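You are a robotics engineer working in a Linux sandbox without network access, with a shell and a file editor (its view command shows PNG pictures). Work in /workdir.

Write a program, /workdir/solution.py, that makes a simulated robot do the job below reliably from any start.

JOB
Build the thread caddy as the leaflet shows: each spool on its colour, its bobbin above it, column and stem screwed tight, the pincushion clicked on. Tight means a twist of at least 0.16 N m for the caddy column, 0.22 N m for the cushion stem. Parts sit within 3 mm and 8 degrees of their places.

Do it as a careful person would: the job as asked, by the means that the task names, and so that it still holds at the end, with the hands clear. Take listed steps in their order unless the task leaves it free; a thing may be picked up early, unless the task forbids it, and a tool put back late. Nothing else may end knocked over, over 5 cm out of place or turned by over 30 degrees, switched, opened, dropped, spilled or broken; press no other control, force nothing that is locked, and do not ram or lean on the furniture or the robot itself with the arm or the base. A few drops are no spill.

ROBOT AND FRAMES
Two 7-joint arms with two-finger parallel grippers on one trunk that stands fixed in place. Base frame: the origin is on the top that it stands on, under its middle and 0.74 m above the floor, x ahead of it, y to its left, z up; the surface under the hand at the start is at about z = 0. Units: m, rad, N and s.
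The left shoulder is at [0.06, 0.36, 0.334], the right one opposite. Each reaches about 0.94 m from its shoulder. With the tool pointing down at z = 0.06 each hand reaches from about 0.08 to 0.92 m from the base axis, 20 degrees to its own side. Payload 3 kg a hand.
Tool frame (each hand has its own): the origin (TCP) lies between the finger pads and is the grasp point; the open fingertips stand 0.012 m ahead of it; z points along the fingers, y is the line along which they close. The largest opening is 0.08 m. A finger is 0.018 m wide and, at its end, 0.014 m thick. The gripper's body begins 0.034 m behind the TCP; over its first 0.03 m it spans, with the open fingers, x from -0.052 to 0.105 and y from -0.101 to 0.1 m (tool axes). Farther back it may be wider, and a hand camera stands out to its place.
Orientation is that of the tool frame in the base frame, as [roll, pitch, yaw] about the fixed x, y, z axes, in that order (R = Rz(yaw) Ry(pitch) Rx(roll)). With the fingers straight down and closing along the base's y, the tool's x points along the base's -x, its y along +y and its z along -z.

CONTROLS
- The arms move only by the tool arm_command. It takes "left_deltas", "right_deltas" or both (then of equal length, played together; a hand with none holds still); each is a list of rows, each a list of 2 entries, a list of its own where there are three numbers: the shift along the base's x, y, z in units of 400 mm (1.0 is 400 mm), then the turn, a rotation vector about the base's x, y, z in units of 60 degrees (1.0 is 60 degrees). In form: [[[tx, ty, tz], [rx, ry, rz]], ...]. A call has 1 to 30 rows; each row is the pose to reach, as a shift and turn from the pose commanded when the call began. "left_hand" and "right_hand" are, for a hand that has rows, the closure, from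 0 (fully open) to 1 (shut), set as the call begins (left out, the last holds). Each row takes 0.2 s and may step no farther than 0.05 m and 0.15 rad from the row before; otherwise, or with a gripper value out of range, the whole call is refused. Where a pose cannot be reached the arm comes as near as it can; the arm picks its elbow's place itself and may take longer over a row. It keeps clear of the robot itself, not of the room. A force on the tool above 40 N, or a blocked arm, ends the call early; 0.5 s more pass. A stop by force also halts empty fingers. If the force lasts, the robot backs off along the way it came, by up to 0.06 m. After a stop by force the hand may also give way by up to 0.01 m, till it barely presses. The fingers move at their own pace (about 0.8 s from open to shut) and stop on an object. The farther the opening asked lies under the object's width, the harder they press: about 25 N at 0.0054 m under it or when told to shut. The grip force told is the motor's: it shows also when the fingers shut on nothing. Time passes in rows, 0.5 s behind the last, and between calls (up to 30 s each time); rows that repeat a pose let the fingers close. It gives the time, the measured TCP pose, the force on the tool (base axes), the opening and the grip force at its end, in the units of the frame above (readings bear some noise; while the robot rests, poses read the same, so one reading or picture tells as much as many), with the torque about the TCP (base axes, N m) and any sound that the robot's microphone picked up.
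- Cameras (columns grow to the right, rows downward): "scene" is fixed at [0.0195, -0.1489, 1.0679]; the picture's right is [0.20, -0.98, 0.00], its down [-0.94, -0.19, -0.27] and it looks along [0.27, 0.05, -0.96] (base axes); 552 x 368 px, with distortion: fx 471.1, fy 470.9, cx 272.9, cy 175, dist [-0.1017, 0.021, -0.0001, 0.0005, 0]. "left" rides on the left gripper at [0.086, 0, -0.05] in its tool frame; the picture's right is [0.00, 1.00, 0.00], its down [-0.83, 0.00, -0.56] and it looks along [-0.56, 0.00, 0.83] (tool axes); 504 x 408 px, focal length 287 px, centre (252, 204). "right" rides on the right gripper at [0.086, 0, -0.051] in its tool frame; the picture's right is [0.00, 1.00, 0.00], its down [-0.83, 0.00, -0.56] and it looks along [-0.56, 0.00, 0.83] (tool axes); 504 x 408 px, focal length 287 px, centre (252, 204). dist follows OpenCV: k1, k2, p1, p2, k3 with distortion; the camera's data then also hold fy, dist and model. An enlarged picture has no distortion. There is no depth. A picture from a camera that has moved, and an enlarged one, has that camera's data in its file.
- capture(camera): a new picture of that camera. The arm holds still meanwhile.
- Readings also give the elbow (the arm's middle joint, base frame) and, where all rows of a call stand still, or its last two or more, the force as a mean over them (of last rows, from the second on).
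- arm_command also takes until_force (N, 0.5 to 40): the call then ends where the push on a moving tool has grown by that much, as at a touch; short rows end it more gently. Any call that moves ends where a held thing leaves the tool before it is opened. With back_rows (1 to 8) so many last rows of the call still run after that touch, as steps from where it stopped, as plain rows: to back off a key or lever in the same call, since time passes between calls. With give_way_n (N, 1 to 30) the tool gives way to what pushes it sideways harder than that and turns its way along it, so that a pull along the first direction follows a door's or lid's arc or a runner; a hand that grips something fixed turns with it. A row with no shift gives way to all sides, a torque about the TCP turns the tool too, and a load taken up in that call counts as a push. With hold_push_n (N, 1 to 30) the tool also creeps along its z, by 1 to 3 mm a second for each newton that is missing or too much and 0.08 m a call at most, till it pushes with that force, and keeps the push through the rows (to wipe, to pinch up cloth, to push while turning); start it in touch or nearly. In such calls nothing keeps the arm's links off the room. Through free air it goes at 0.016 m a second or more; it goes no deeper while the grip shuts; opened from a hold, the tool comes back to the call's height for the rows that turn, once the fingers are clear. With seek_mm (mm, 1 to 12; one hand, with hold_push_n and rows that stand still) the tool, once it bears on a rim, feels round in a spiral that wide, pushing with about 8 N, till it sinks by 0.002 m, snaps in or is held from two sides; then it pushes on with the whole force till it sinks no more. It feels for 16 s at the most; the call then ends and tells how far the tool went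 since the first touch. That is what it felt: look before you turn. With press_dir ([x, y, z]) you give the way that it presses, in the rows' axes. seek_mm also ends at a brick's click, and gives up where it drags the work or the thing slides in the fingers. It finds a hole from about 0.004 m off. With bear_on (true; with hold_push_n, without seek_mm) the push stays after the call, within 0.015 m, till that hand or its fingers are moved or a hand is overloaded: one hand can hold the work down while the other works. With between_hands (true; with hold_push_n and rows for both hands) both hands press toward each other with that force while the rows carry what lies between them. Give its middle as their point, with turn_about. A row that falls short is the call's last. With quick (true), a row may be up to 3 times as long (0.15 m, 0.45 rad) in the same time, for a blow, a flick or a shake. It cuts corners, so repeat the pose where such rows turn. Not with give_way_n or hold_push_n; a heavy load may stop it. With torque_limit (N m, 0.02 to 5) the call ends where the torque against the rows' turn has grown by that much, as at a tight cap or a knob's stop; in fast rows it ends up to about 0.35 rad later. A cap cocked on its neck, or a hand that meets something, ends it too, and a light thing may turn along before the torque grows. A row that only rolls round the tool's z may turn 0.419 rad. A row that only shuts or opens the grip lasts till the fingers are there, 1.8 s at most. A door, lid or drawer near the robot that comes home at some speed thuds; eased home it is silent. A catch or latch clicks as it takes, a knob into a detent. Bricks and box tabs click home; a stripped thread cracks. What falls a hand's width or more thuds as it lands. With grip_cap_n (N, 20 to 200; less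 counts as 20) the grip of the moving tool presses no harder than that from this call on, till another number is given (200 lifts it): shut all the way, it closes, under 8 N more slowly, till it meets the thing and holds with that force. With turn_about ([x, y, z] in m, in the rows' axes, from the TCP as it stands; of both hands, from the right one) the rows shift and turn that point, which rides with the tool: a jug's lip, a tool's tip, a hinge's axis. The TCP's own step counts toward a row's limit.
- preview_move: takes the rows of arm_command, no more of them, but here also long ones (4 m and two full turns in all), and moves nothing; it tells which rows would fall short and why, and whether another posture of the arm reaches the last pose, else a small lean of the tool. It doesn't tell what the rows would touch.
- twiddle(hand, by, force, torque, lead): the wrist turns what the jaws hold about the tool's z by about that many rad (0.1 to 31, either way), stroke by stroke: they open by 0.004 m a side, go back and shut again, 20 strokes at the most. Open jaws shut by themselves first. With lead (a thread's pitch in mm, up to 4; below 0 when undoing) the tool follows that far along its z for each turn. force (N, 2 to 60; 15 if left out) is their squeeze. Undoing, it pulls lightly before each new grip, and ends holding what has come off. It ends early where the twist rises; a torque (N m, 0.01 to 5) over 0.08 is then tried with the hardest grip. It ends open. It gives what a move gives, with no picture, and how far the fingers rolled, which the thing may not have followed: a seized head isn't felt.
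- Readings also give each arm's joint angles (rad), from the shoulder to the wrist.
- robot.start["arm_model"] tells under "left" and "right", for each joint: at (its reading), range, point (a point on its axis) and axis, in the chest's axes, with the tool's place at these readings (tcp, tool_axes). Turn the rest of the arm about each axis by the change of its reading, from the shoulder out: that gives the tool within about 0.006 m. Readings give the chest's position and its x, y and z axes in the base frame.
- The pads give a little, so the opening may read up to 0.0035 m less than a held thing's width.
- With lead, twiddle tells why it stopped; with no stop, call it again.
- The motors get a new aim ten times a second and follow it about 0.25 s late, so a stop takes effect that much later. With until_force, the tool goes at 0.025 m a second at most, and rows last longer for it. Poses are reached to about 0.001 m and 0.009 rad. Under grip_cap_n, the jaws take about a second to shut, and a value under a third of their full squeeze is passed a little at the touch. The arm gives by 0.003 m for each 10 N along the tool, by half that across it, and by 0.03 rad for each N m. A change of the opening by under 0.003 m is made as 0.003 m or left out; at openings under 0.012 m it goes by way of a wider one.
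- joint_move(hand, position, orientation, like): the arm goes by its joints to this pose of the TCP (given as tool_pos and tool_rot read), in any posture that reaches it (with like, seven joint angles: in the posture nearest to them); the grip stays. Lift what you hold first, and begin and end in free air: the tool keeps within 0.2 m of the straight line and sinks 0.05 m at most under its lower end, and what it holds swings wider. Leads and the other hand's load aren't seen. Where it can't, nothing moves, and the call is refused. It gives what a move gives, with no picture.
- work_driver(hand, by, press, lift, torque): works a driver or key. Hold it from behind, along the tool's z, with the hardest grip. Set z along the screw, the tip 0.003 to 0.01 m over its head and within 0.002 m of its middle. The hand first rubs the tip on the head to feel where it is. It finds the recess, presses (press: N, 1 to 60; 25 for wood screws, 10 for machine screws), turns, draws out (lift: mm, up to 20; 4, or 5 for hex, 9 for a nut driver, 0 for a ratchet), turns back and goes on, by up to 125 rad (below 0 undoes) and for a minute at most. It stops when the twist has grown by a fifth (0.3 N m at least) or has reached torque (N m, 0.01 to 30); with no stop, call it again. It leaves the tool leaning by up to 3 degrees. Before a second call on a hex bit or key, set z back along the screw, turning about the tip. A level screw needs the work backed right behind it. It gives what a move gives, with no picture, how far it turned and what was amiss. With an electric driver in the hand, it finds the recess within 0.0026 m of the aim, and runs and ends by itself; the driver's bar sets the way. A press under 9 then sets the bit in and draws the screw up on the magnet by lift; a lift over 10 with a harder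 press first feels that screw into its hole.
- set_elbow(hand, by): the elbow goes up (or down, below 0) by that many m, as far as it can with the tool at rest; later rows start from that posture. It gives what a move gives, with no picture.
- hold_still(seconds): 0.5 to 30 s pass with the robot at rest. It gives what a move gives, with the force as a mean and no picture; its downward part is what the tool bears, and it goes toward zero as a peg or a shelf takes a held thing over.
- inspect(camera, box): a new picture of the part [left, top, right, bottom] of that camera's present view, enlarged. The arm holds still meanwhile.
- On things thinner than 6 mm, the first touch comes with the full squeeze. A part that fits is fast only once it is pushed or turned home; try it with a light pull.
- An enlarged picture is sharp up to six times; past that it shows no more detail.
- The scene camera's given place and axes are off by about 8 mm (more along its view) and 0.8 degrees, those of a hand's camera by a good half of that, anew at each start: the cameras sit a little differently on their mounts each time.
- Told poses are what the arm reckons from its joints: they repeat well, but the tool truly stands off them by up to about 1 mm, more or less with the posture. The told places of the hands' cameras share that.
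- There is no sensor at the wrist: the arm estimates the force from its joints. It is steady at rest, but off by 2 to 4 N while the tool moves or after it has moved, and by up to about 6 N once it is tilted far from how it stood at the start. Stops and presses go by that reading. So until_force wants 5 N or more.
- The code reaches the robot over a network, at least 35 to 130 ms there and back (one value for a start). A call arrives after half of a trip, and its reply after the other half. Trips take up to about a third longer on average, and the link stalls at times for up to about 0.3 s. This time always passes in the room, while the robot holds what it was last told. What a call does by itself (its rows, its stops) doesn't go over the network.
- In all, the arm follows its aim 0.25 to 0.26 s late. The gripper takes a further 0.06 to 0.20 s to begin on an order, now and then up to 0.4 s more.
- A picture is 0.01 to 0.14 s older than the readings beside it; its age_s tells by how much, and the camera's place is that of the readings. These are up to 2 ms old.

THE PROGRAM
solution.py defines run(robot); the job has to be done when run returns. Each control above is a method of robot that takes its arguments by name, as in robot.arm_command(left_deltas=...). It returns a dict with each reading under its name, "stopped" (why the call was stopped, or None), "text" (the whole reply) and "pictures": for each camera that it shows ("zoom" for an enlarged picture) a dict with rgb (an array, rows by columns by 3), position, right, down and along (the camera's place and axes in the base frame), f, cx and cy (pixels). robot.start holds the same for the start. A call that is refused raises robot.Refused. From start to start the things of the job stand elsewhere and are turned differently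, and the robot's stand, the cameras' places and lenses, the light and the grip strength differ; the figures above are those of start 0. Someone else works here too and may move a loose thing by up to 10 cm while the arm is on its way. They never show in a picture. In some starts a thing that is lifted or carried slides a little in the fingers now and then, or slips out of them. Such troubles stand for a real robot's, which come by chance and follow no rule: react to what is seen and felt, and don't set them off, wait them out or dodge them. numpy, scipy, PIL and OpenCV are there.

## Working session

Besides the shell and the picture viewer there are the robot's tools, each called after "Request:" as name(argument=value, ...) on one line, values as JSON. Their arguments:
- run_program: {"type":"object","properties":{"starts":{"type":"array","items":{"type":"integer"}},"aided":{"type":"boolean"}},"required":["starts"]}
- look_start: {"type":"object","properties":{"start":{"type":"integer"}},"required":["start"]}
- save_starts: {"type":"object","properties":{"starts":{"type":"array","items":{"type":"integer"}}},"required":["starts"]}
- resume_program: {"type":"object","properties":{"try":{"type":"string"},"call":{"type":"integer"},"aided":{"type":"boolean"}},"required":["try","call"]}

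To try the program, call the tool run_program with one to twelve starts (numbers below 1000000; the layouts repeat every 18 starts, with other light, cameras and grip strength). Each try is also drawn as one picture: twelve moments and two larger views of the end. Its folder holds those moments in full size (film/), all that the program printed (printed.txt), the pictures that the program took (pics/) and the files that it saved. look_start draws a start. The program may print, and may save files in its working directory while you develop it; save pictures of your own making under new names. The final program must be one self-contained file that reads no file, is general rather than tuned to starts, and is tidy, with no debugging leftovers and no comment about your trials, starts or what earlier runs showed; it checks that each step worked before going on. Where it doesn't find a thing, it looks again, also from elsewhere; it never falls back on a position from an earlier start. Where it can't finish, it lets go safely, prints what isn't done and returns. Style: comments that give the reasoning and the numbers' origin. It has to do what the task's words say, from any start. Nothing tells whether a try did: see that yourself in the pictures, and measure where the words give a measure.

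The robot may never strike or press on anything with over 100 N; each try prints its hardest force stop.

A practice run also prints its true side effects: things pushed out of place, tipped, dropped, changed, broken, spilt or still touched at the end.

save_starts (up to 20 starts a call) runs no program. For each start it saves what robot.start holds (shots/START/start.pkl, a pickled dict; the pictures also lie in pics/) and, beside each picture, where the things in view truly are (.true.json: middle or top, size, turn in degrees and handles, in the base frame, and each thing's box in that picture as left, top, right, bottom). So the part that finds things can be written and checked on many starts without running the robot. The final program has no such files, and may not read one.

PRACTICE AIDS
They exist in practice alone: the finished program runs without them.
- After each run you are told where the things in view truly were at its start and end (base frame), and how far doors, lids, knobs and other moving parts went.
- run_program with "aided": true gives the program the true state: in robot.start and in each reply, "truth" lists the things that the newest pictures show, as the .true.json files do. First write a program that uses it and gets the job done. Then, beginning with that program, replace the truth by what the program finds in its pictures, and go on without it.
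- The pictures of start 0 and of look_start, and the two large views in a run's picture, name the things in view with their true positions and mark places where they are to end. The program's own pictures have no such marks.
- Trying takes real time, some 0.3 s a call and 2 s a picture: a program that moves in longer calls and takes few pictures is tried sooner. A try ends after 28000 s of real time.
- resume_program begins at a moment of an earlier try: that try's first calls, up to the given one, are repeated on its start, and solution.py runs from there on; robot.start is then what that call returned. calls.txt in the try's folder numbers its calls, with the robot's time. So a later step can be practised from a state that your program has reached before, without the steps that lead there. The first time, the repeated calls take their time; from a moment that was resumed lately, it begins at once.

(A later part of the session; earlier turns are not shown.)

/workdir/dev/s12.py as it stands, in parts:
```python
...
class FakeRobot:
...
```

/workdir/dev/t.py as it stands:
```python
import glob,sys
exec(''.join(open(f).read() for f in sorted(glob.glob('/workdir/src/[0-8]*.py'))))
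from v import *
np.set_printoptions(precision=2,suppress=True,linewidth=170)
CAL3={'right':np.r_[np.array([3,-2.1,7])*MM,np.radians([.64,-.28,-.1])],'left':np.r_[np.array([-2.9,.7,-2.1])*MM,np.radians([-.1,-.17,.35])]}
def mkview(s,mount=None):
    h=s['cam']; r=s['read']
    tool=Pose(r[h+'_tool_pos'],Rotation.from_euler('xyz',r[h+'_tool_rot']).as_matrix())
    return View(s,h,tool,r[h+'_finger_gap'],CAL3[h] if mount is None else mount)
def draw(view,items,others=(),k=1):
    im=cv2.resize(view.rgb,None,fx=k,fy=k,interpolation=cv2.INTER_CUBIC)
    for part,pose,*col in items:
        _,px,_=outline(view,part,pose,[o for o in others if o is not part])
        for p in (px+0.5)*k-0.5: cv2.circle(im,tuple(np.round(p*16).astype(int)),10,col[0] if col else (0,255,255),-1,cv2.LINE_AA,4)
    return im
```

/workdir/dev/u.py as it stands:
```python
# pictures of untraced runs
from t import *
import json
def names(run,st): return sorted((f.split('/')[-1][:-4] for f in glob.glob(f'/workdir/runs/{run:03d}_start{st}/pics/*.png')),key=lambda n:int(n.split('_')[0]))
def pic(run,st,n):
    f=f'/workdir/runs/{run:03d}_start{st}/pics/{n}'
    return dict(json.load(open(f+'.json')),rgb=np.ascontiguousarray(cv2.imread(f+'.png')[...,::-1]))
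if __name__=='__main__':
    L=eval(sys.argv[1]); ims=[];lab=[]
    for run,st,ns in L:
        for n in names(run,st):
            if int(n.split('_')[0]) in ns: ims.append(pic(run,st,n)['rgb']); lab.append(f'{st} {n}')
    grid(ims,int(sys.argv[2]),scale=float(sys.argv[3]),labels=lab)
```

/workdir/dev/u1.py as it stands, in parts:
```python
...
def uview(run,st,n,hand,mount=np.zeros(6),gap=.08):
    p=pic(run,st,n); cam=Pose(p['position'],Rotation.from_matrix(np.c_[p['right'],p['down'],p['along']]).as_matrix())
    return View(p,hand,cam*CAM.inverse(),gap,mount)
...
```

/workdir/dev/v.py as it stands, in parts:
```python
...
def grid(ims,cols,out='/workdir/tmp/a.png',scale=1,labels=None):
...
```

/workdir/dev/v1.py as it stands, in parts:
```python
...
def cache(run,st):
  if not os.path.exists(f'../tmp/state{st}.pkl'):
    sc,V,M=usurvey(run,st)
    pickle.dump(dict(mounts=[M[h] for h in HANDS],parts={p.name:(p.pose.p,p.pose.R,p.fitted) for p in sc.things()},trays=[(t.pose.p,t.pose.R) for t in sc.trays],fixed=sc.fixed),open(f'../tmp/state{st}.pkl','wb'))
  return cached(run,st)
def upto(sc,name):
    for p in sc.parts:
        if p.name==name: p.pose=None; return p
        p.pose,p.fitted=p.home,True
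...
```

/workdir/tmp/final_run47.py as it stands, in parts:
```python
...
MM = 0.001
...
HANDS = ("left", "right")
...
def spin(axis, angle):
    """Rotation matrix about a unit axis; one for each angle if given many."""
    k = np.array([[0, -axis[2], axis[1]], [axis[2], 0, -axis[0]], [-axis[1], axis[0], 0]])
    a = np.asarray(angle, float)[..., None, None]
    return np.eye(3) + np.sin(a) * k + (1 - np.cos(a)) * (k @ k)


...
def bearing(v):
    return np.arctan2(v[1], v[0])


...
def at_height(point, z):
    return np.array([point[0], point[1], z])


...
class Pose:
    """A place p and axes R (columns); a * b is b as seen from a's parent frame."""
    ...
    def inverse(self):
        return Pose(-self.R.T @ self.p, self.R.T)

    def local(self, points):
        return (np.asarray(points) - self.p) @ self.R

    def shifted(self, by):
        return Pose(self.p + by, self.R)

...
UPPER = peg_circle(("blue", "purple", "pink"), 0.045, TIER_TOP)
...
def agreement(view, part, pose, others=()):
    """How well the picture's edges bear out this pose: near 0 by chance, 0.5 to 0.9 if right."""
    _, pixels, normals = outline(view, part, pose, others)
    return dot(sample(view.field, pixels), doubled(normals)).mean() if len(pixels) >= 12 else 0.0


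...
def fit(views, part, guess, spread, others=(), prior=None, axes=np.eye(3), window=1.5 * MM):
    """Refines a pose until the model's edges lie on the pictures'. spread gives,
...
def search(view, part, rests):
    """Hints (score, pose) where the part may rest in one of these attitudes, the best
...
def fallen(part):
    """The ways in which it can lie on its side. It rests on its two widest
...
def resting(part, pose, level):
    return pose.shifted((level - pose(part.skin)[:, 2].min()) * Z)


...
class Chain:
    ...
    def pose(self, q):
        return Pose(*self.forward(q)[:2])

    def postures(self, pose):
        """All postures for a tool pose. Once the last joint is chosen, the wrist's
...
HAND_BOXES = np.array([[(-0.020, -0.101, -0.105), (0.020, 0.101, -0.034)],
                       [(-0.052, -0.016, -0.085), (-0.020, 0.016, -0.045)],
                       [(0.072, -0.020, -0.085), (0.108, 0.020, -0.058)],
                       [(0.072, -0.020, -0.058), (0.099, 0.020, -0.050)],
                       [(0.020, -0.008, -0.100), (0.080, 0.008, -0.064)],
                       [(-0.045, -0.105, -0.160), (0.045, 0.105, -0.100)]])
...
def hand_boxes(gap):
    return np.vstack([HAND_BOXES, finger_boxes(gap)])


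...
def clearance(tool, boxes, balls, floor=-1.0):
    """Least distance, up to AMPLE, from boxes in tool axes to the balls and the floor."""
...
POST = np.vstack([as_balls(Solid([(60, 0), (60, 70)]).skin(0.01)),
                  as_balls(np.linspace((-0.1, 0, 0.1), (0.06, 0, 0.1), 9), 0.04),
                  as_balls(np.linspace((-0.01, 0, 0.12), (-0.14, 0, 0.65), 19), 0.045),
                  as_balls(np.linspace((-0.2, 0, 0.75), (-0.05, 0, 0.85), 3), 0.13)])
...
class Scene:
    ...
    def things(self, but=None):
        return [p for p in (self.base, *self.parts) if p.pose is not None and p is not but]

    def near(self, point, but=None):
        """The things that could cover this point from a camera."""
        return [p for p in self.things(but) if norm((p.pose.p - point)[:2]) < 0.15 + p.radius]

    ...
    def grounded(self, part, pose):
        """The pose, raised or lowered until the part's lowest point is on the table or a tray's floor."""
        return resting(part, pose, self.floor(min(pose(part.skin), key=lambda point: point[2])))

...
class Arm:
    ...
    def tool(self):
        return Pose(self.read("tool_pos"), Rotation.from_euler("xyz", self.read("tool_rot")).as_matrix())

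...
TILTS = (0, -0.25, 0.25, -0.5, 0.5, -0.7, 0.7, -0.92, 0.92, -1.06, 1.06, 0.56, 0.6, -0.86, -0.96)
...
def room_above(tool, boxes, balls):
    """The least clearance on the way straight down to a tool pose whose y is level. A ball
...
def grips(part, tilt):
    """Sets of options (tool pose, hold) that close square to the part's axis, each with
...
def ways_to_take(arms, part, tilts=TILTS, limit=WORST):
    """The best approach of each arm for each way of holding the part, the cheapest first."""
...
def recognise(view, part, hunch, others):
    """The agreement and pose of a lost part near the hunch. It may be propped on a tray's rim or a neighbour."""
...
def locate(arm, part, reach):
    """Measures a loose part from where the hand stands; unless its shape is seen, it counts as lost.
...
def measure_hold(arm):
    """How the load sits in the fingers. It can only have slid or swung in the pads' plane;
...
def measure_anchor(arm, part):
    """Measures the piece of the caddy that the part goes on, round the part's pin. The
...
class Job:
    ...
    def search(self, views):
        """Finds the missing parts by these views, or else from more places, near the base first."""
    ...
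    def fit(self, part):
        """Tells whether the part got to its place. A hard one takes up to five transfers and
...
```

View /workdir/tmp/b.png

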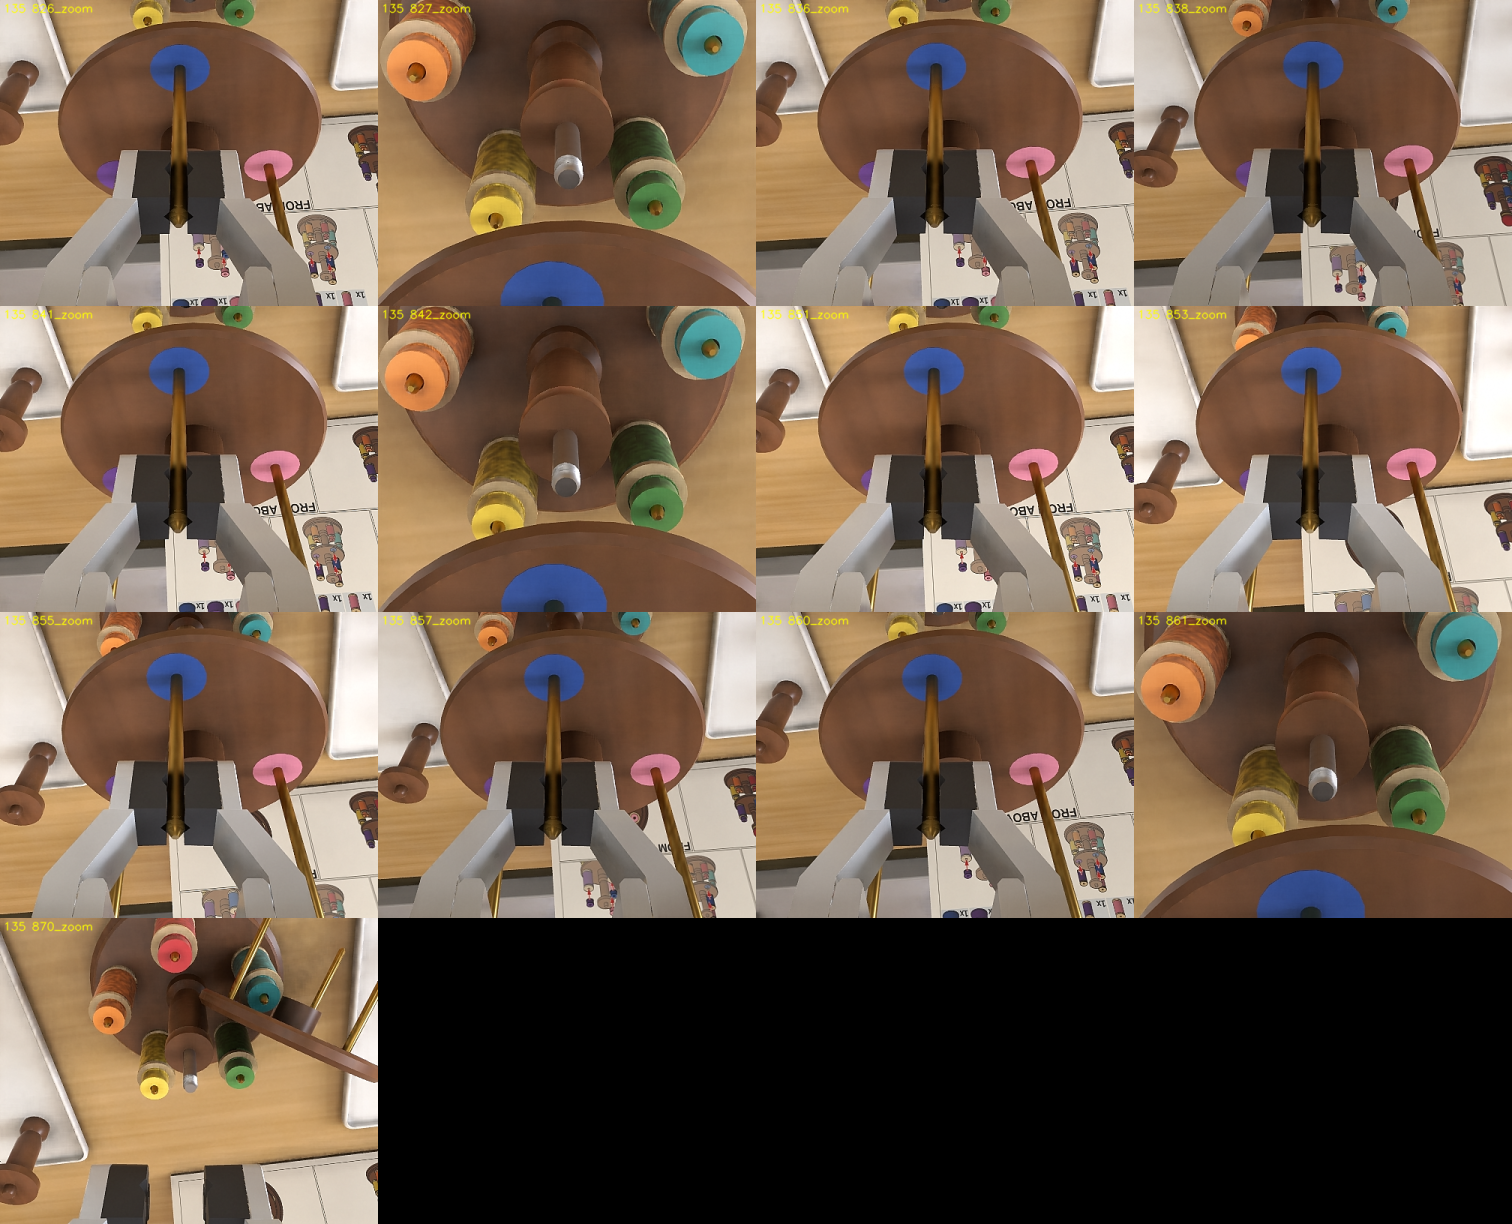

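View /workdir/tmp/a.png

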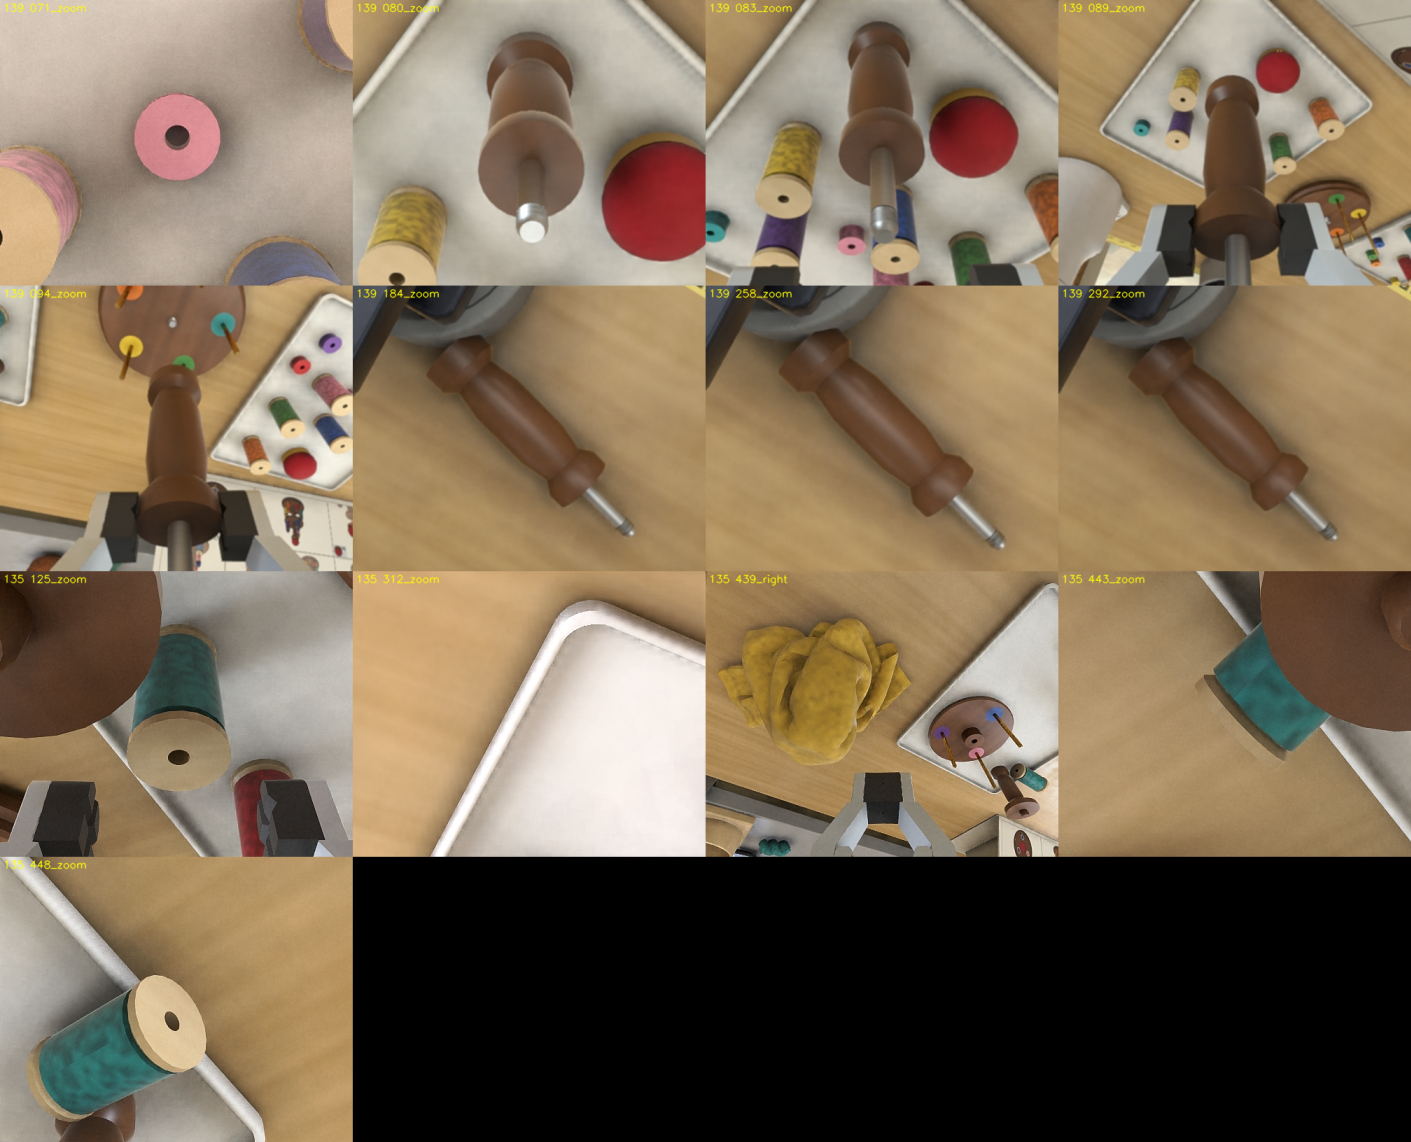

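```bash
cd /workdir; cat src/60_arm.py; sed -n 85,170p src/10_shapes.py
```

```text
# ---------------------------------------------------------------- moving an arm

CAMERA, CAMERA_AXIS = np.array([0.086, 0, -0.05]), np.array([-0.56, 0, 0.83])  # in tool axes
# High up on its own side, where it is in no picture and in nobody's way. The shoulder
# itself faces the table's middle, so that its wide housing stands across the way there.
PARKED = np.array([0.65, -0.2, -1.55, 1.0, -0.2, 2.1, -0.8])
HAND_KEEPS, LINK_KEEPS = 0.017, 0.008  # the robot stops about this far short of itself
ELBOW_PLAY = 0.02  # elbow and forearm are squarer than balls, and in rows the arm picks its elbow's place itself
TOUCH = 7  # N; the force reading is off by up to 4 N while the arm moves


class Space:
    """What an arm has to keep clear of: the things on the table, and the robot with its other arm."""

    def __init__(self, arm, other_posture=PARKED, but=None):
        self.chain, self.things = arm.chain, arm.scene.balls(but)
        hand = [*arm.other.chain.pose(other_posture)((0.02, 0, -0.07)), 0.115]
        self.robot = np.vstack([arm.scene.pedestals, arm.other.chain.balls(other_posture), hand])

    def room(self, q, boxes, floor=-1.0):
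        """A posture's least clearances from the things, and from the robot beyond what it keeps anyway."""
        tool, links = self.chain.pose(q), self.chain.balls(q)
        padded = np.vstack([links[7:-3] + (0, 0, 0, ELBOW_PLAY), links[-3:]])
        things = min(clearance(tool, boxes, self.things, floor), gap_between(padded, self.things),
                     (padded[:, 2] - padded[:, 3]).min())
        robot = min(clearance(tool, boxes, np.vstack([self.robot, links[:7]])) - HAND_KEEPS,
                    gap_between(links[7:], self.robot) - LINK_KEEPS)
        return np.array([things, robot])


class Arm:
    def __init__(self, robot, hand, readings, scene):
        self.robot, self.hand, self.readings, self.scene = robot, hand, readings, scene
        self.chain = Chain(robot.start, hand)
        self.other = None
        self.mount = np.zeros(6)
        self.first_tool = self.tool
        self.load = self.hold = None  # the held part, and its pose in tool axes
        self.aim = self.tool  # the pose last commanded, from which rows count
        self.shunned = []  # tool poses that it set out for without success
        self.heard = ""  # the sounds since it last gripped something

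    def call(self, control, **arguments):
        try:
            reply = getattr(self.robot, control)(**arguments)
        except self.robot.Refused as refusal:
            raise Setback(f"{control} was refused: {refusal}") from None
        self.readings.update(reply)
        self.heard += reply["text"].partition("heard:")[2]
        return reply

    def read(self, name):
        return np.array(self.readings[f"{self.hand}_{name}"], float)

    @property
    def tool(self):
        return Pose(self.read("tool_pos"), Rotation.from_euler("xyz", self.read("tool_rot")).as_matrix())

    @property
    def q(self):
        return self.read("joint angles")

    @property
    def gap(self):
        return float(self.read("finger_gap"))

    @property
    def carried(self):
        """The load where it is now, as a list of one or none."""
        return [self.load.at(self.tool * self.hold)] if self.load else []

    def boxes(self):
        """The hand and its load."""
        boxes = hand_boxes(self.gap)
        return boxes if self.load is None else np.vstack([boxes, load_box(self.load, self.hold)])

    def misgiving(self, tool):
        """A cost of up to 2 for each time that it failed at a tool pose like this one."""
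        return sum(max(0, 2 - 4 * norm(rotvec(tool.R @ t.R.T))) for t in self.shunned if norm(tool.p - t.p) < 0.03)

    @contextmanager
    def attempt(self, tool):
        """If the way to this tool pose ends in a setback, the pose is shunned from then on."""
        self.shunned.append(tool)
        yield
        self.shunned.pop()

    def check_grip(self):
        if self.load and self.gap < 0.4 * thickness(self.load, self.hold):
            part, self.load = self.load, None
            raise Setback(f"the {part.name} is not in the fingers")

    # ---- short, straight moves

    def deltas(self, poses):
        return {f"{self.hand}_deltas": [[((pose.p - self.aim.p) / 0.4).tolist(),
                                         (rotvec(pose.R @ self.aim.R.T) / (np.pi / 3)).tolist()] for pose in poses]}

    def rows(self, poses, **options):
        """Goes through the poses in one call. Tells whether it reached the last."""
        stopped = self.call("arm_command", **self.deltas(poses), **options)["stopped"]
        reached = not stopped and norm(poses[-1].p - self.tool.p) < 4 * MM
        self.aim = poses[-1] if reached else self.tool
        return reached

    def line(self, pose, step=0.025):
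        way = self.aim.way_to(pose)
        n = int(np.clip(np.ceil(max(norm(way[:3]) / step, norm(way[3:]) / 0.08)), 1, 30))
        return [self.aim.nudged(k / n * way) for k in range(1, n + 1)]

    def check_way(self, poses):
        """An arm that can't follow its rows strays from them, which it must not do among the parts."""
        if "fall short" in self.call("preview_move", **self.deltas(poses))["text"]:
            raise Detour(f"the {self.hand} arm would fall short")

    def go(self, poses):
        if not self.rows(poses):
            raise Setback(f"the {self.hand} arm was stopped: {self.readings['stopped'] or 'it fell short'}")

    def move(self, pose):
        self.go(self.line(pose))

    def settle(self, pose):
        """A move ends within a millimetre; the joints' friction decides where. Another try may do better."""
        for _ in range(4):
            self.move(pose)
            if norm((pose.p - self.tool.p)[:2]) < 0.5 * MM:
                break
            self.aim = Pose(0.5 * (self.aim.p + self.tool.p), self.aim.R)

    def feel(self, pose, step=0.005):
        """Goes down toward the pose until it touches something, and gives the height that is
        left. A stop counts as a touch only if a second try gets no farther."""
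        for _ in range(4):
            start, before = self.aim, self.tool.p[2]
            self.rows(self.line(pose, step), until_force=TOUCH)
            if not self.readings["stopped"]:
                self.aim = pose  # also if the arm gives under a last, light touch
                break
            # After a stop the commanded pose lies on the line, as far along as the tool got.
            way = start.way_to(pose)
            self.aim = start.nudged(way * np.clip((self.tool.p[2] - start.p[2]) / min(way[2], -1e-6), 0, 1))
            self.check_grip()
            if before - self.tool.p[2] < 1.5 * MM:
                break
        return self.tool.p[2] - pose.p[2]

    def descend(self, pose):
        """Comes down among the parts by feel, for someone may just have moved one under the hand."""
        if self.feel(pose) > 2.5 * MM:
            raise Setback(f"the {self.hand} hand met something on its way down")

    def press(self, force):
        """Pushes straight down for 2 s; the push stays on."""
        self.call("arm_command", **self.deltas([self.aim] * 10), hold_push_n=force, press_dir=[0, 0, -1])
        self.aim = Pose(at_height(self.aim.p, self.tool.p[2]), self.aim.R)

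    def rise(self):
        """Straight up, until the hand and its load are clear of everything or the arm is at its end."""
        boxes, things = self.boxes(), self.scene.balls()
        poses = [self.aim.shifted(rise * Z) for rise in np.arange(0, 0.25, 0.01)]
        free = next((p for p in poses if clearance(p, boxes, things, self.scene.safe_level) > 0.014), poses[-1])
        if free is not poses[0]:
            self.rows(self.line(free, 0.025))

    def set_gap(self, gap):
        self.rows([self.aim], **{f"{self.hand}_hand": float(np.clip(1 - gap / 0.08, 0, 1))})

    # ---- long moves

    def free_route(self, goal):
        """A way through joint space: the direct one, else a higher one, else a roundabout one."""
        space, boxes, start = Space(self, self.other.q), self.boxes(), self.q

        def room(q):
            return space.room(q, boxes, self.scene.safe_level)

        def free(*route):
            return all(np.all(room(q) > margin) for q in divide(route, 0.04))

        # The ends may be tight, but the way between them is no tighter, and it never touches.
        margin = np.clip(np.minimum(room(start), room(goal)) - 2 * MM, (1 * MM, -1), (0.018, 0.01))
        if free(start, goal):
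            return [start, goal]
        for rise in (0.04, 0.08, 0.14, 0.22):
            ends = [self.chain.follow(q, self.chain.pose(q).shifted(rise * Z)) for q in (start, goal)]
            route = [start, *(q for q in ends if q is not None), goal]
            if free(*route):
                return route
        route = roundabout(start, goal, free, self.chain.low + 0.1, self.chain.high - 0.1)
        if route is None:
            raise Detour(f"no free way for the {self.hand} arm")
        return route

    def travel(self, goal):
        """Goes to a posture by a way that is clear of everything known, in hops so short that the
        robot's own path stays close to it. If the arm takes up another posture, the rest is planned anew."""
        self.rise()
        for _ in range(5):
            for q in divide(self.free_route(goal), 0.8):
                self.hop(q)
                if np.abs(self.q - q).max() > 0.3:
                    break
            if norm(q - goal) < 1e-6:
                return
        raise Detour(f"the {self.hand} arm does not keep to its way")

    def hop(self, q):
        pose = self.chain.pose(q)
        try:
            reply = self.call("joint_move", hand=self.hand, position=pose.p.tolist(), like=q.tolist(),
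                              orientation=Rotation.from_matrix(pose.R).as_euler("xyz").tolist())
        except Setback:
            # joint_move keeps a hand's width from the robot's own parts; rows may come nearer.
            poses = [self.chain.pose(between) for between in divide([self.q, q], 0.025)]
            for i in range(0, len(poses), 30):
                self.check_way(poses[i:i + 30])
                self.go(poses[i:i + 30])
            return
        self.aim = self.tool if reply["stopped"] else pose
        if reply["stopped"]:
            raise Setback(f"the {self.hand} arm was stopped: {reply['stopped']}")

    def park(self):
        if np.abs(self.q - PARKED).max() > 0.2:
            self.travel(PARKED)

    # ---- the hand's camera

    def view_from(self, tool):
        """The camera at this tool pose, for telling what it would show; the picture in it is the first one."""
        view = View(self.robot.start["pictures"][self.hand], self.hand, tool, self.gap, np.zeros(6))
        view.told = tool * self.first_tool.inverse() * view.told
        view.set_mount(self.mount)
        return view

    def look(self, points=None):
        """The whole picture, or one enlarged round these points."""
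        if points is None:
            picture = self.call("capture", camera=self.hand)["pictures"][self.hand]
        else:
            view = self.view_from(self.tool)
            low, high = (np.clip(end(view.project(points), 0), 0, view.size) for end in (np.min, np.max))
            # Pixels finer than 0.16 mm would only show how the parts differ from their models.
            least = max(1 / 6, 0.16 * MM / view.pixel_size(points).min())
            half = view.size / 2 * min(1, max(least, *(high - low + 12) / view.size))
            centre = np.clip((low + high) / 2, half, view.size - half)
            box = np.round(np.r_[centre - half, centre + half]).astype(int).tolist()
            picture = self.call("inspect", camera=self.hand, box=box)["pictures"]["zoom"]
        return View(picture, self.hand, self.tool, self.gap, self.mount)


def divide(route, step):
    """Postures along a route, at most `step` rad apart; the light last joint may turn thrice as far."""
    for a, b in zip(route, route[1:]):
        n = int(np.ceil(np.abs((b - a) / [1, 1, 1, 1, 1.5, 1.5, 3]).max() / step - 1e-6))
        yield from (a + (b - a) * k / n for k in range(1, n + 1))


def roundabout(start, goal, free, low, high):
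    """Grows random trees of free ways from both ends until they meet, then cuts the corners."""
    dice, trees = np.random.default_rng(0), ([[start]], [[goal]])
    for k in range(2000):
        tree, facing = trees[k % 2], trees[1 - k % 2]
        way = tree[dice.integers(len(tree))]
        way = [*way, np.clip(way[-1] + 0.25 * dice.normal(size=7), low, high)]
        if free(*way[-2:]):
            tree.append(way)
            rest = min(facing, key=lambda other: norm(other[-1] - way[-1]))
            if free(way[-1], rest[-1]):
                route = way + rest[::-1] if tree is trees[0] else rest + way[::-1]
                kept = [0]
                while kept[-1] < len(route) - 1:
                    ahead = range(len(route) - 1, kept[-1] + 1, -1)
                    kept.append(next((i for i in ahead if free(route[kept[-1]], route[i])), kept[-1] + 1))
                return [route[i] for i in kept]
    return None


def load_box(part, hold):
    points = hold(part.skin)
    return np.array([[points.min(0), points.max(0)]])


    def hides(self, points, eye, grow):
        return np.zeros(len(points), bool)

    def skin(self, step):
        """3 mm lower than it is, for the fingertips may rest on it to take a bobbin out of a corner."""
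        return np.vstack([self.sides(step, inset, 0)[0] for inset in (0, 4 * MM)]) - 3 * MM * Z


def circle(radius, height, n=16):
    a = np.linspace(0, 2 * np.pi, n, endpoint=False)
    return np.c_[radius * np.cos(a), radius * np.sin(a), np.full(n, height)]


def peg(at):
    return Solid([(2.5, 0), (2.5, 66), (1.3, 68)], [(12.5, 0)], at)


def peg_circle(colours, radius, z):
    """The pegs go round anticlockwise in this order, the first at the part's -x."""
    return {c: radius * toward(np.pi + 2 * np.pi * i / len(colours)) + z * Z for i, c in enumerate(colours)}


# Sizes were measured by triangulation with calibrated hand cameras. The order
# of the colours is the leaflet's, and so is blue above red.
BASE_TOP, COLUMN_TOP, TIER_TOP, HUB_TOP, CUSHION_SEAT = 0.022, 0.088, 0.010, 0.026, 0.0795
PEG_LENGTH, SPOOL_LENGTH = 0.068, 0.050
LOWER = peg_circle(("red", "orange", "yellow", "green", "teal"), 0.053, BASE_TOP)
UPPER = peg_circle(("blue", "purple", "pink"), 0.045, TIER_TOP)

SHAPES = {
    "spool": [Solid([(14.5, 0), (14.5, 3), (12.5, 5), (14, 6), (14, 44), (12.5, 45), (14.5, 47), (14.5, 50)],
                    [(3, 0), (14.5, 0), (14.5, 3), (14, 6), (14, 44), (14.5, 47), (14.5, 50), (3, 50)], bore=3)],
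    "bobbin": [Solid([(10.25, 0), (10.25, 1), (9.55, 1), (9.55, 10.7), (10.25, 10.7), (10.25, 11.7)],
                     [(3, 0), (10.25, 0), (10.25, 1), (9.55, 1), (10.25, 10.7), (10.25, 11.7), (3, 11.7)], bore=3)],
    "column": [Solid([(15.5, 0), (15.5, 9), (11.7, 16), (13.4, 30), (13.4, 52), (11.7, 74), (15.2, 80),
                      (15.2, 88), (3.9, 88), (3.9, 120), (2.6, 122)],
                     [(15.5, 0), (15.2, 80), (15.2, 88), (3.9, 88), (2.6, 122)])],
    "stem": [Solid([(14, 0), (14, 9), (10.5, 15), (12.3, 26), (12.3, 55), (10.7, 63), (24, 72), (24, 78),
                    (6, 78), (6, 84), (4.2, 86)], [(14, 0), (24, 72), (24, 78), (6, 78), (4.2, 86)])],
    "cushion": [Solid([(23, 0), (23, 9), (22, 9), (24.7, 16), (23.6, 23), (18.5, 30), (11.5, 33), (1, 34)],
                      [(23, 0), (23, 9), (22, 9)])],
    "tier": [Solid([(64, 0), (64, 8), (62, 10), (14, 10), (14, 26)], [(64, 0), (64, 8), (14, 26), (4.25, 26)]),
             *map(peg, UPPER.values())],
    "base": [Solid([(78, 0), (78, 12), (74, 15), (74, 20), (72, 22), (4, 22), (4, 30), (2.8, 31)],
                   [(78, 12), (74, 15), (72, 22), (2.8, 31)]), *map(peg, LOWER.values())],
    "tray": [Rim()],
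}
# The height (mm) of the outline by which each is known from above.
FACES = {"spool": 50, "bobbin": 11.7, "column": 88, "stem": 78, "cushion": 16, "tier": 9, "base": 21, "tray": 12}
# Each colour's hue and the scatter of that (degrees), and its saturation, as measured with the trays taken as white.
COLOURS = {"red": (-1, 3, 0.52), "orange": (22, 5, 0.52), "yellow": (46, 5, 0.52), "green": (112, 9, 0.33),
           "teal": (181, 6, 0.42), "blue": (225, 5, 0.40), "purple": (272, 10, 0.33), "pink": (338, 15, 0.25)}


class Part:
    """A thing on the table. It belongs at `seat` on its anchor, over a pin that
    stands `pin` high above that seat."""

    def __init__(self, kind, colour=None, anchor=None, seat=None, pin=None):
        self.kind, self.colour, self.anchor, self.seat, self.pin = kind, colour, anchor, seat, pin
        self.name = f"{colour} {kind}" if colour else kind
        self.solids = SHAPES[kind]
        self.radius, self.length = self.solids[0].r.max(), self.solids[0].h[-1]
        self.face, self.middle = FACES[kind] * MM, self.length / 2 * Z
        self.skin = np.vstack([s.skin(5 * MM) for s in self.solids])
        self.pose = None  # middle of its underside, z along its axis; None while lost or held
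        self.fitted = False
        self.tint = None  # its colour as seen when it was found

    @property
    def home(self):
        return self.anchor.pose * Pose(self.seat)

    @property
    def on_pin(self):
        return self.pose is not None and self.anchor.fitted and self.apart(self.pose, self.home) < 7 * MM

    @property
    def keyed(self):
        """Whether a turn about its own axis shows: it has pegs."""
        return len(self.solids) > 1

    def rests_on(self, piece):
        return self is piece or (self.anchor is not None and self.anchor.rests_on(piece))

    def apart(self, a, b):
```

```bash
cd /workdir/dev; sed -n 715,770p ../runs/047_start135/calls.txt | awk '{printf "%s %s %s;",$1,$2,substr($4,1,4)}'; echo; cat > y1.py <<'E'
from v1 import *
sc,V,M=cache(47,135); print({h:M[h]*1e3 for h in M},sc.base.pose.p*1e3); old=sc.tier.pose; part=upto(sc,'tier')
print([n for n in names(47,135) if 750<int(n.split('_')[0])<872])
E
cat > y2.py <<'E'
from v1 import *
sc,V,M=cache(47,139); part=upto(sc,'column'); print([p.name for p in sc.parts if p.pose is None])
for h in HANDS:
    v=uview(47,139,'184_zoom',h,M[h]); s,p=search(v,part,fallen(part))[0]; 
    for q in (p,resting(part,Pose(p(part.face/2*Z),spin(Z,np.pi)@p.R)*Pose(-part.face/2*Z),0)):
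        s,q=recognise(v,part,sc.grounded(part,q),[]); print(h,s,q.p*1e3,q(part.length*Z)*1e3)
        if s>.6: pickle.dump((q.p,q.R),open(f'../tmp/col139{h}.pkl','wb'))
E
export OMP_NUM_THREADS=1; (python y1.py > ../tmp/o1 2>&1 & python y2.py > ../tmp/o2 2>&1; wait); cat ../tmp/o1 ../tmp/o2; python u.py "[(47,135,range(770,825))]" 4 .7
```

```text
715 1513.2 insp;716 1514.1 arm_;717 1519.2 join;718 1521.6 join;719 1523.1 arm_;720 1526.0 join;721 1528.8 join;722 1528.8 insp;723 1529.0 prev;724 1532.7 arm_;725 1532.8 insp;726 1533.6 arm_;727 1534.4 arm_;728 1535.2 arm_;729 1535.9 arm_;730 1537.1 arm_;731 1538.3 arm_;732 1540.4 arm_;733 1540.5 insp;734 1543.4 join;735 1546.0 join;736 1546.1 insp;737 1546.3 prev;738 1547.0 arm_;739 1547.1 insp;740 1547.3 insp;741 1553.2 prev;742 1554.0 arm_;743 1556.2 arm_;744 1557.3 arm_;745 1558.3 arm_;746 1559.3 arm_;747 1560.0 arm_;748 1560.1 insp;749 1561.0 arm_;750 1563.9 join;751 1566.3 join;752 1568.7 join;753 1570.5 join;754 1572.3 arm_;755 1574.5 join;756 1576.6 join;757 1576.6 insp;758 1579.1 prev;759 1582.9 arm_;760 1582.9 insp;761 1584.2 arm_;762 1585.8 arm_;763 1586.7 arm_;764 1588.3 arm_;765 1588.3 insp;766 1590.6 join;767 1592.3 join;768 1592.4 insp;769 1593.1 prev;770 1594.3 arm_;
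{'left': array([ 0.3 ,  0.66, -9.43, -6.88,  5.08, -1.75]), 'right': array([ 0.36,  2.29, -1.74,  1.24, -2.49,  5.38])} [309.21  15.04  -0.36]
['752_zoom', '756_zoom', '759_zoom', '760_zoom', '769_zoom', '776_zoom', '779_zoom', '787_zoom', '790_zoom', '793_zoom', '794_zoom', '802_zoom', '811_zoom', '814_zoom', '819_zoom', '822_zoom', '826_zoom', '827_zoom', '836_zoom', '838_zoom', '841_zoom', '842_zoom', '851_zoom', '853_zoom', '855_zoom', '857_zoom', '860_zoom', '861_zoom', '870_zoom']
['column', 'pink bobbin']
left 0.5526890929352031 [52.04 35.4  16.67] [ 84.61 152.97  16.67]
left 0.4783482530988838 [ 75.97 120.09  16.05] [41.51  3.05 16.05]
right 0.4336651816612583 [ 65.75 117.47  16.15] [35.4  -0.69 16.15]
right 0.5648768139836767 [43.98 32.27 16.12] [ 75.01 150.26  16.12]
```

View /workdir/tmp/a.png

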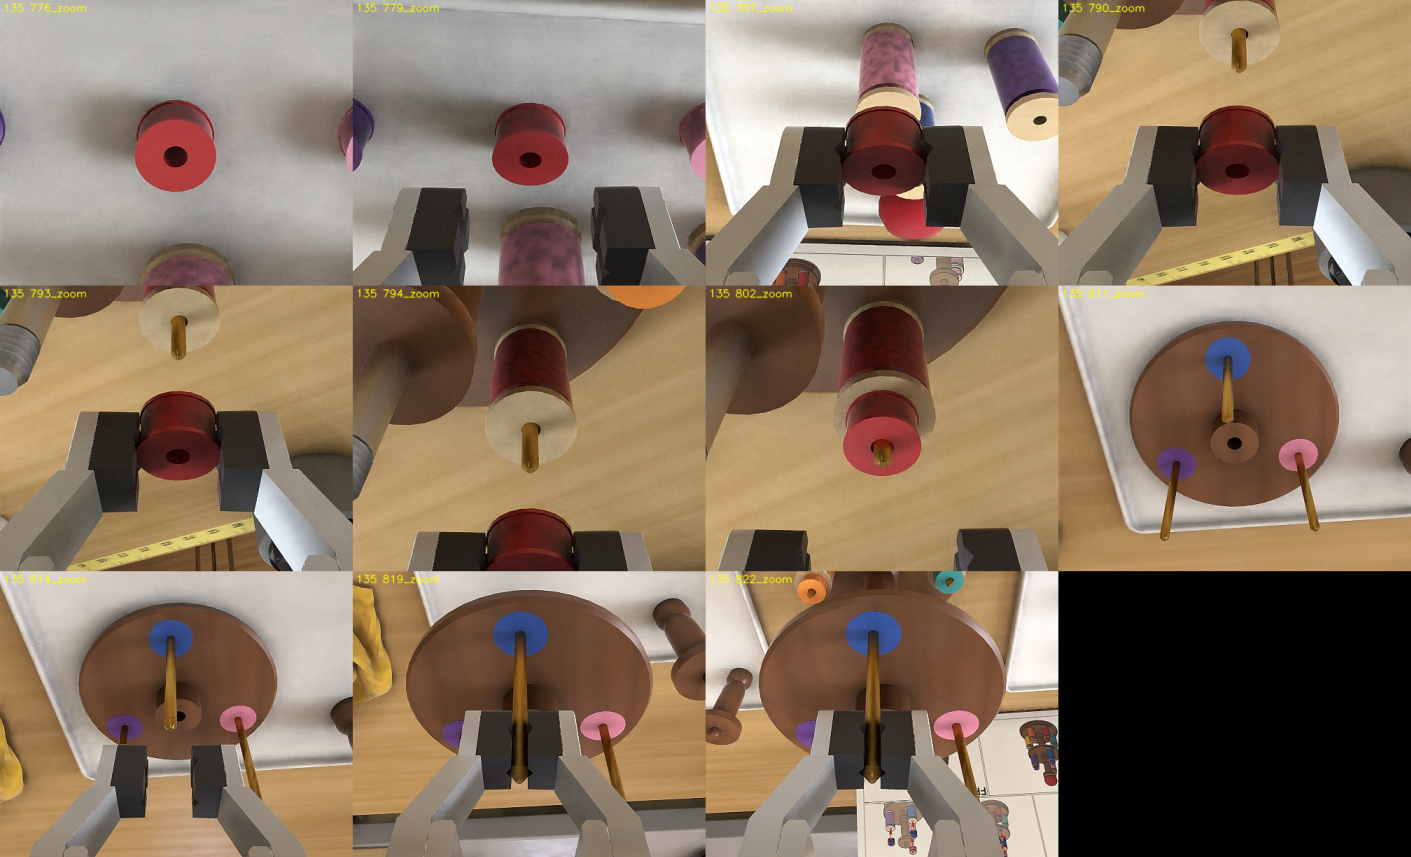

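```bash
cd /workdir/dev; cat > y1.py <<'E'
from v1 import *
import time
sc,V,M=cache(47,135); old=sc.tier.pose; part=upto(sc,'tier'); part.pose=old
class A:
    scene=sc; load=None
    def check_grip(s): pass
    def look(s,p=None): return s.v
    def at(s,n,gap): s.v=uview(47,135,f'{n}_zoom','right',M['right'],gap); s.tool=s.v.tool; return s
    carried=Arm.carried
a=A(); ims=[]
for n in (811,814): locate(a.at(n,.015),part,.01); print(n,part.pose.p*1e3,np.degrees(bearing(part.pose.R[:,0])))
t=Pose(part.pose(at_height(UPPER['blue'],.071)),a.tool.R); a.hold=t.inverse()*part.pose; a.load=part; part.pose=None
D=lambda h:f'{h.p*1e3} sw {np.degrees(np.arctan2(h.R[0,2],-h.R[2,2])):.1f} side {np.degrees(np.arcsin(h.R[1,2])):.1f} yaw {np.degrees(bearing(h.R[:,0])):.1f} peg {h(at_height(UPPER["blue"],.071))*1e3}'
print('start',D(a.hold),'tool lean',np.degrees(a.tool.lean))
for n in (819,822,826,827,836,838,841,842,851,853,855,857,860,861):
    a.at(n,.003)
    if n in (827,842,861):
        measure_anchor(a,part); c=part.anchor; print(n,'ANCHOR',c.pose.p*1e3,'agree %.2f'%agreement(a.v,c,c.pose,sc.near(c.pose.p,c)+a.carried),'cam',a.v.eye*1e3); ims.append(draw(a.v,[(p,p.pose) for p in sc.things() if p.fitted],sc.things()+a.carried)); continue
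    measure_hold(a); p=a.tool*a.hold; f=fit([a.v],part,p,[5*MM]*3+[.2]*3,window=3*MM)
    print(n,D(a.hold),'%.2f'%agreement(a.v,part,p),'\n      free',D(a.tool.inverse()*f),'%.2f'%agreement(a.v,part,f),flush=True)
    if n in (826,841,860): ims.append(draw(a.v,[(part,p)]))
grid(ims[::2]+ims[1::2],3,scale=1)
E
cat > y2.py <<'E'
from v1 import *
import time
sc,V,M=cache(47,139); part=upto(sc,'column')
v=uview(47,139,'184_zoom','left',M['left']); q=fallen(part)[7]; q=sc.grounded(part,q.shifted(at_height(np.array([.068,.094,0]),0)))
for _ in range(2): s,q=recognise(v,part,sc.grounded(part,q),[]); print(s,q.p*1e3,q(part.length*Z)*1e3)
part.pose=q; pickle.dump((q.p,q.R),open('../tmp/col139.pkl','wb'))
job=Job(FakeRobot(139%18)); job.scene=sc
for a in job.arms: a.scene=sc
for lim in (10,30):
    t=time.time(); T=ways_to_take(job.arms,part,TILTS,lim); print(lim,len(T),[(w.arm.hand,round(w.cost,1),w.hold.p*1e3) for w in T[:5]],time.time()-t)
for tilt in TILTS[:11]:
    print(tilt,[(round(np.degrees(bearing(-o[0][0].R[:,0]))),round(part.pose.local(o[0][0].p)[2]*1e3),round(room_above(o[0][0],hand_boxes(.041),POST)*1e3),round(clearance(o[0][0],hand_boxes(.041),POST)*1e3),round(clearance(o[0][0],HAND_BOXES,sc.pedestals)*1e3),[len(a.chain.postures(o[0][0])) for a in job.arms]) for c,o in grips(part,tilt) if c==0 and part.pose.local(o[0][0].p)[2]>.07])
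E
export OMP_NUM_THREADS=1; (python y1.py > ../tmp/o1 2>&1 & python y2.py > ../tmp/o2 2>&1; wait); cat ../tmp/o1 ../tmp/o2
```

```text
811 [ 438.35 -277.05    3.94] 3.6376651319431046
814 [ 438.27 -276.33    3.88] 3.852593976322186
start [-44.66   3.4   71.13] sw -0.2 side 0.1 yaw 175.5 peg [0. 0. 0.] tool lean 179.8082867743094
819 [-49.54   2.92  78.23] sw -0.4 side 0.2 yaw 175.2 peg [-5.16 -0.67  6.94] 0.77 
      free [-49.34   2.79  78.05] sw -0.5 side 0.0 yaw 174.8 peg [-5.15 -1.25  6.66] 0.78
822 [-49.25   2.98  78.06] sw -0.5 side 0.0 yaw 174.6 peg [-5.13 -1.23  6.63] 0.76 
      free [-49.26   2.98  78.04] sw -0.5 side -0.0 yaw 174.6 peg [-5.11 -1.27  6.63] 0.76
826 [-49.24   3.06  78.11] sw -0.6 side -0.0 yaw 174.5 peg [-5.15 -1.25  6.67] 0.77 
      free [-49.24   3.06  78.11] sw -0.6 side -0.0 yaw 174.5 peg [-5.15 -1.25  6.67] 0.77
827 ANCHOR [311.19  14.04  21.67] agree 0.52 cam [240.54  11.46 293.52]
836 [-52.61   3.16  82.36] sw 0.5 side -0.0 yaw 174.4 peg [-7.25 -1.22 11.73] 0.54 
      free [-52.18   3.35  82.13] sw 0.3 side 0.2 yaw 174.0 peg [-7.05 -1.05 11.36] 0.54
838 [-52.51   3.23  82.41] sw 0.5 side 0.1 yaw 174.1 peg [-7.15 -1.2  11.78] 0.51 
      free [-51.89   3.5   81.9 ] sw 0.3 side 0.3 yaw 173.7 peg [-6.85 -1.09 11.07] 0.52
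841 [-52.41   3.44  82.44] sw 0.5 side 0.1 yaw 173.8 peg [-7.09 -1.21 11.8 ] 0.53 
      free [-52.12   3.55  82.25] sw 0.3 side 0.3 yaw 173.6 peg [-6.99 -1.11 11.49] 0.53
842 ANCHOR [311.65  13.87  21.65] agree 0.60 cam [237.65  14.64 296.22]
851 [-54.06   3.97  83.07] sw 2.5 side 0.2 yaw 173.2 peg [-6.33 -1.13 14.06] 0.49 
      free [-52.73   4.46  82.66] sw 0.5 side -0.5 yaw 173.4 peg [-7.39 -1.38 12.12] 0.52
853 [-53.14   4.43  83.71] sw 0.7 side 0.1 yaw 172.7 peg [-7.7  -1.19 13.21] 0.51 
      free [-53.17   4.38  83.86] sw 0.6 side 0.2 yaw 172.6 peg [-7.78 -1.12 13.32] 0.51
855 [-53.06   4.6   83.83] sw 0.6 side 0.2 yaw 172.3 peg [-7.77 -1.19 13.26] 0.50 
      free [-53.05   4.6   83.83] sw 0.6 side 0.2 yaw 172.3 peg [-7.76 -1.18 13.26] 0.50
857 [-52.96   4.86  83.83] sw 0.5 side 0.1 yaw 172.0 peg [-7.74 -1.21 13.23] 0.50 
      free [-52.88   4.91  83.63] sw 0.6 side -0.0 yaw 172.1 peg [-7.62 -1.31 13.07] 0.50
860 [-52.72   5.21  83.58] sw 0.3 side 0.1 yaw 171.6 peg [-7.87 -1.27 12.78] 0.52 
      free [-52.75   5.2   83.73] sw 0.5 side 0.1 yaw 171.6 peg [-7.63 -1.25 13.1 ] 0.51
861 ANCHOR [311.3   13.74  21.78] agree 0.61 cam [238.29  17.31 300.11]
0.5519125483027387 [52.07 35.42 16.52] [ 84.63 153.    16.52]
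0.5492891896646286 [52.06 35.35 16.84] [ 84.46 152.96  16.84]
10 3 [('left', np.float64(7.4), array([-87.84,   0.  ,  23.83])), ('left', np.float64(8.5), array([-86.72,   0.  ,  28.19])), ('left', np.float64(9.5), array([-85.73,   0.  ,  32.06]))] 0.6639523506164551
30 3 [('left', np.float64(7.4), array([-87.84,   0.  ,  23.83])), ('left', np.float64(8.5), array([-86.72,   0.  ,  28.19])), ('left', np.float64(10.2), array([-85.73,   0.  ,  32.06]))] 0.6477575302124023
0 [(75, 91, -48, -25, 40, [151, 99]), (-105, 91, -23, 30, 40, [139, 80])]
-0.25 [(75, 91, -37, -7, 40, [104, 95]), (-105, 91, -61, 13, 40, [105, 187])]
0.25 [(75, 91, -61, -17, 40, [112, 171]), (-105, 91, 3, 40, 37, [101, 83])]
-0.5 [(75, 91, -20, 20, 37, [21, 93]), (-105, 91, -94, -16, 40, [95, 154])]
0.5 [(-105, 91, 17, 40, 23, [24, 83])]
-0.7 [(75, 91, -3, 40, 16, [6, 90])]
0.7 [(-105, 91, 18, 40, 16, [2, 82])]
-0.92 [(75, 91, 17, 40, -1, [78, 84])]
0.92 [(-105, 91, 17, 40, -1, [86, 78])]
-1.06 [(75, 91, 17, 40, -15, [111, 80])]
1.06 [(-105, 91, 17, 40, -15, [118, 76])]
```

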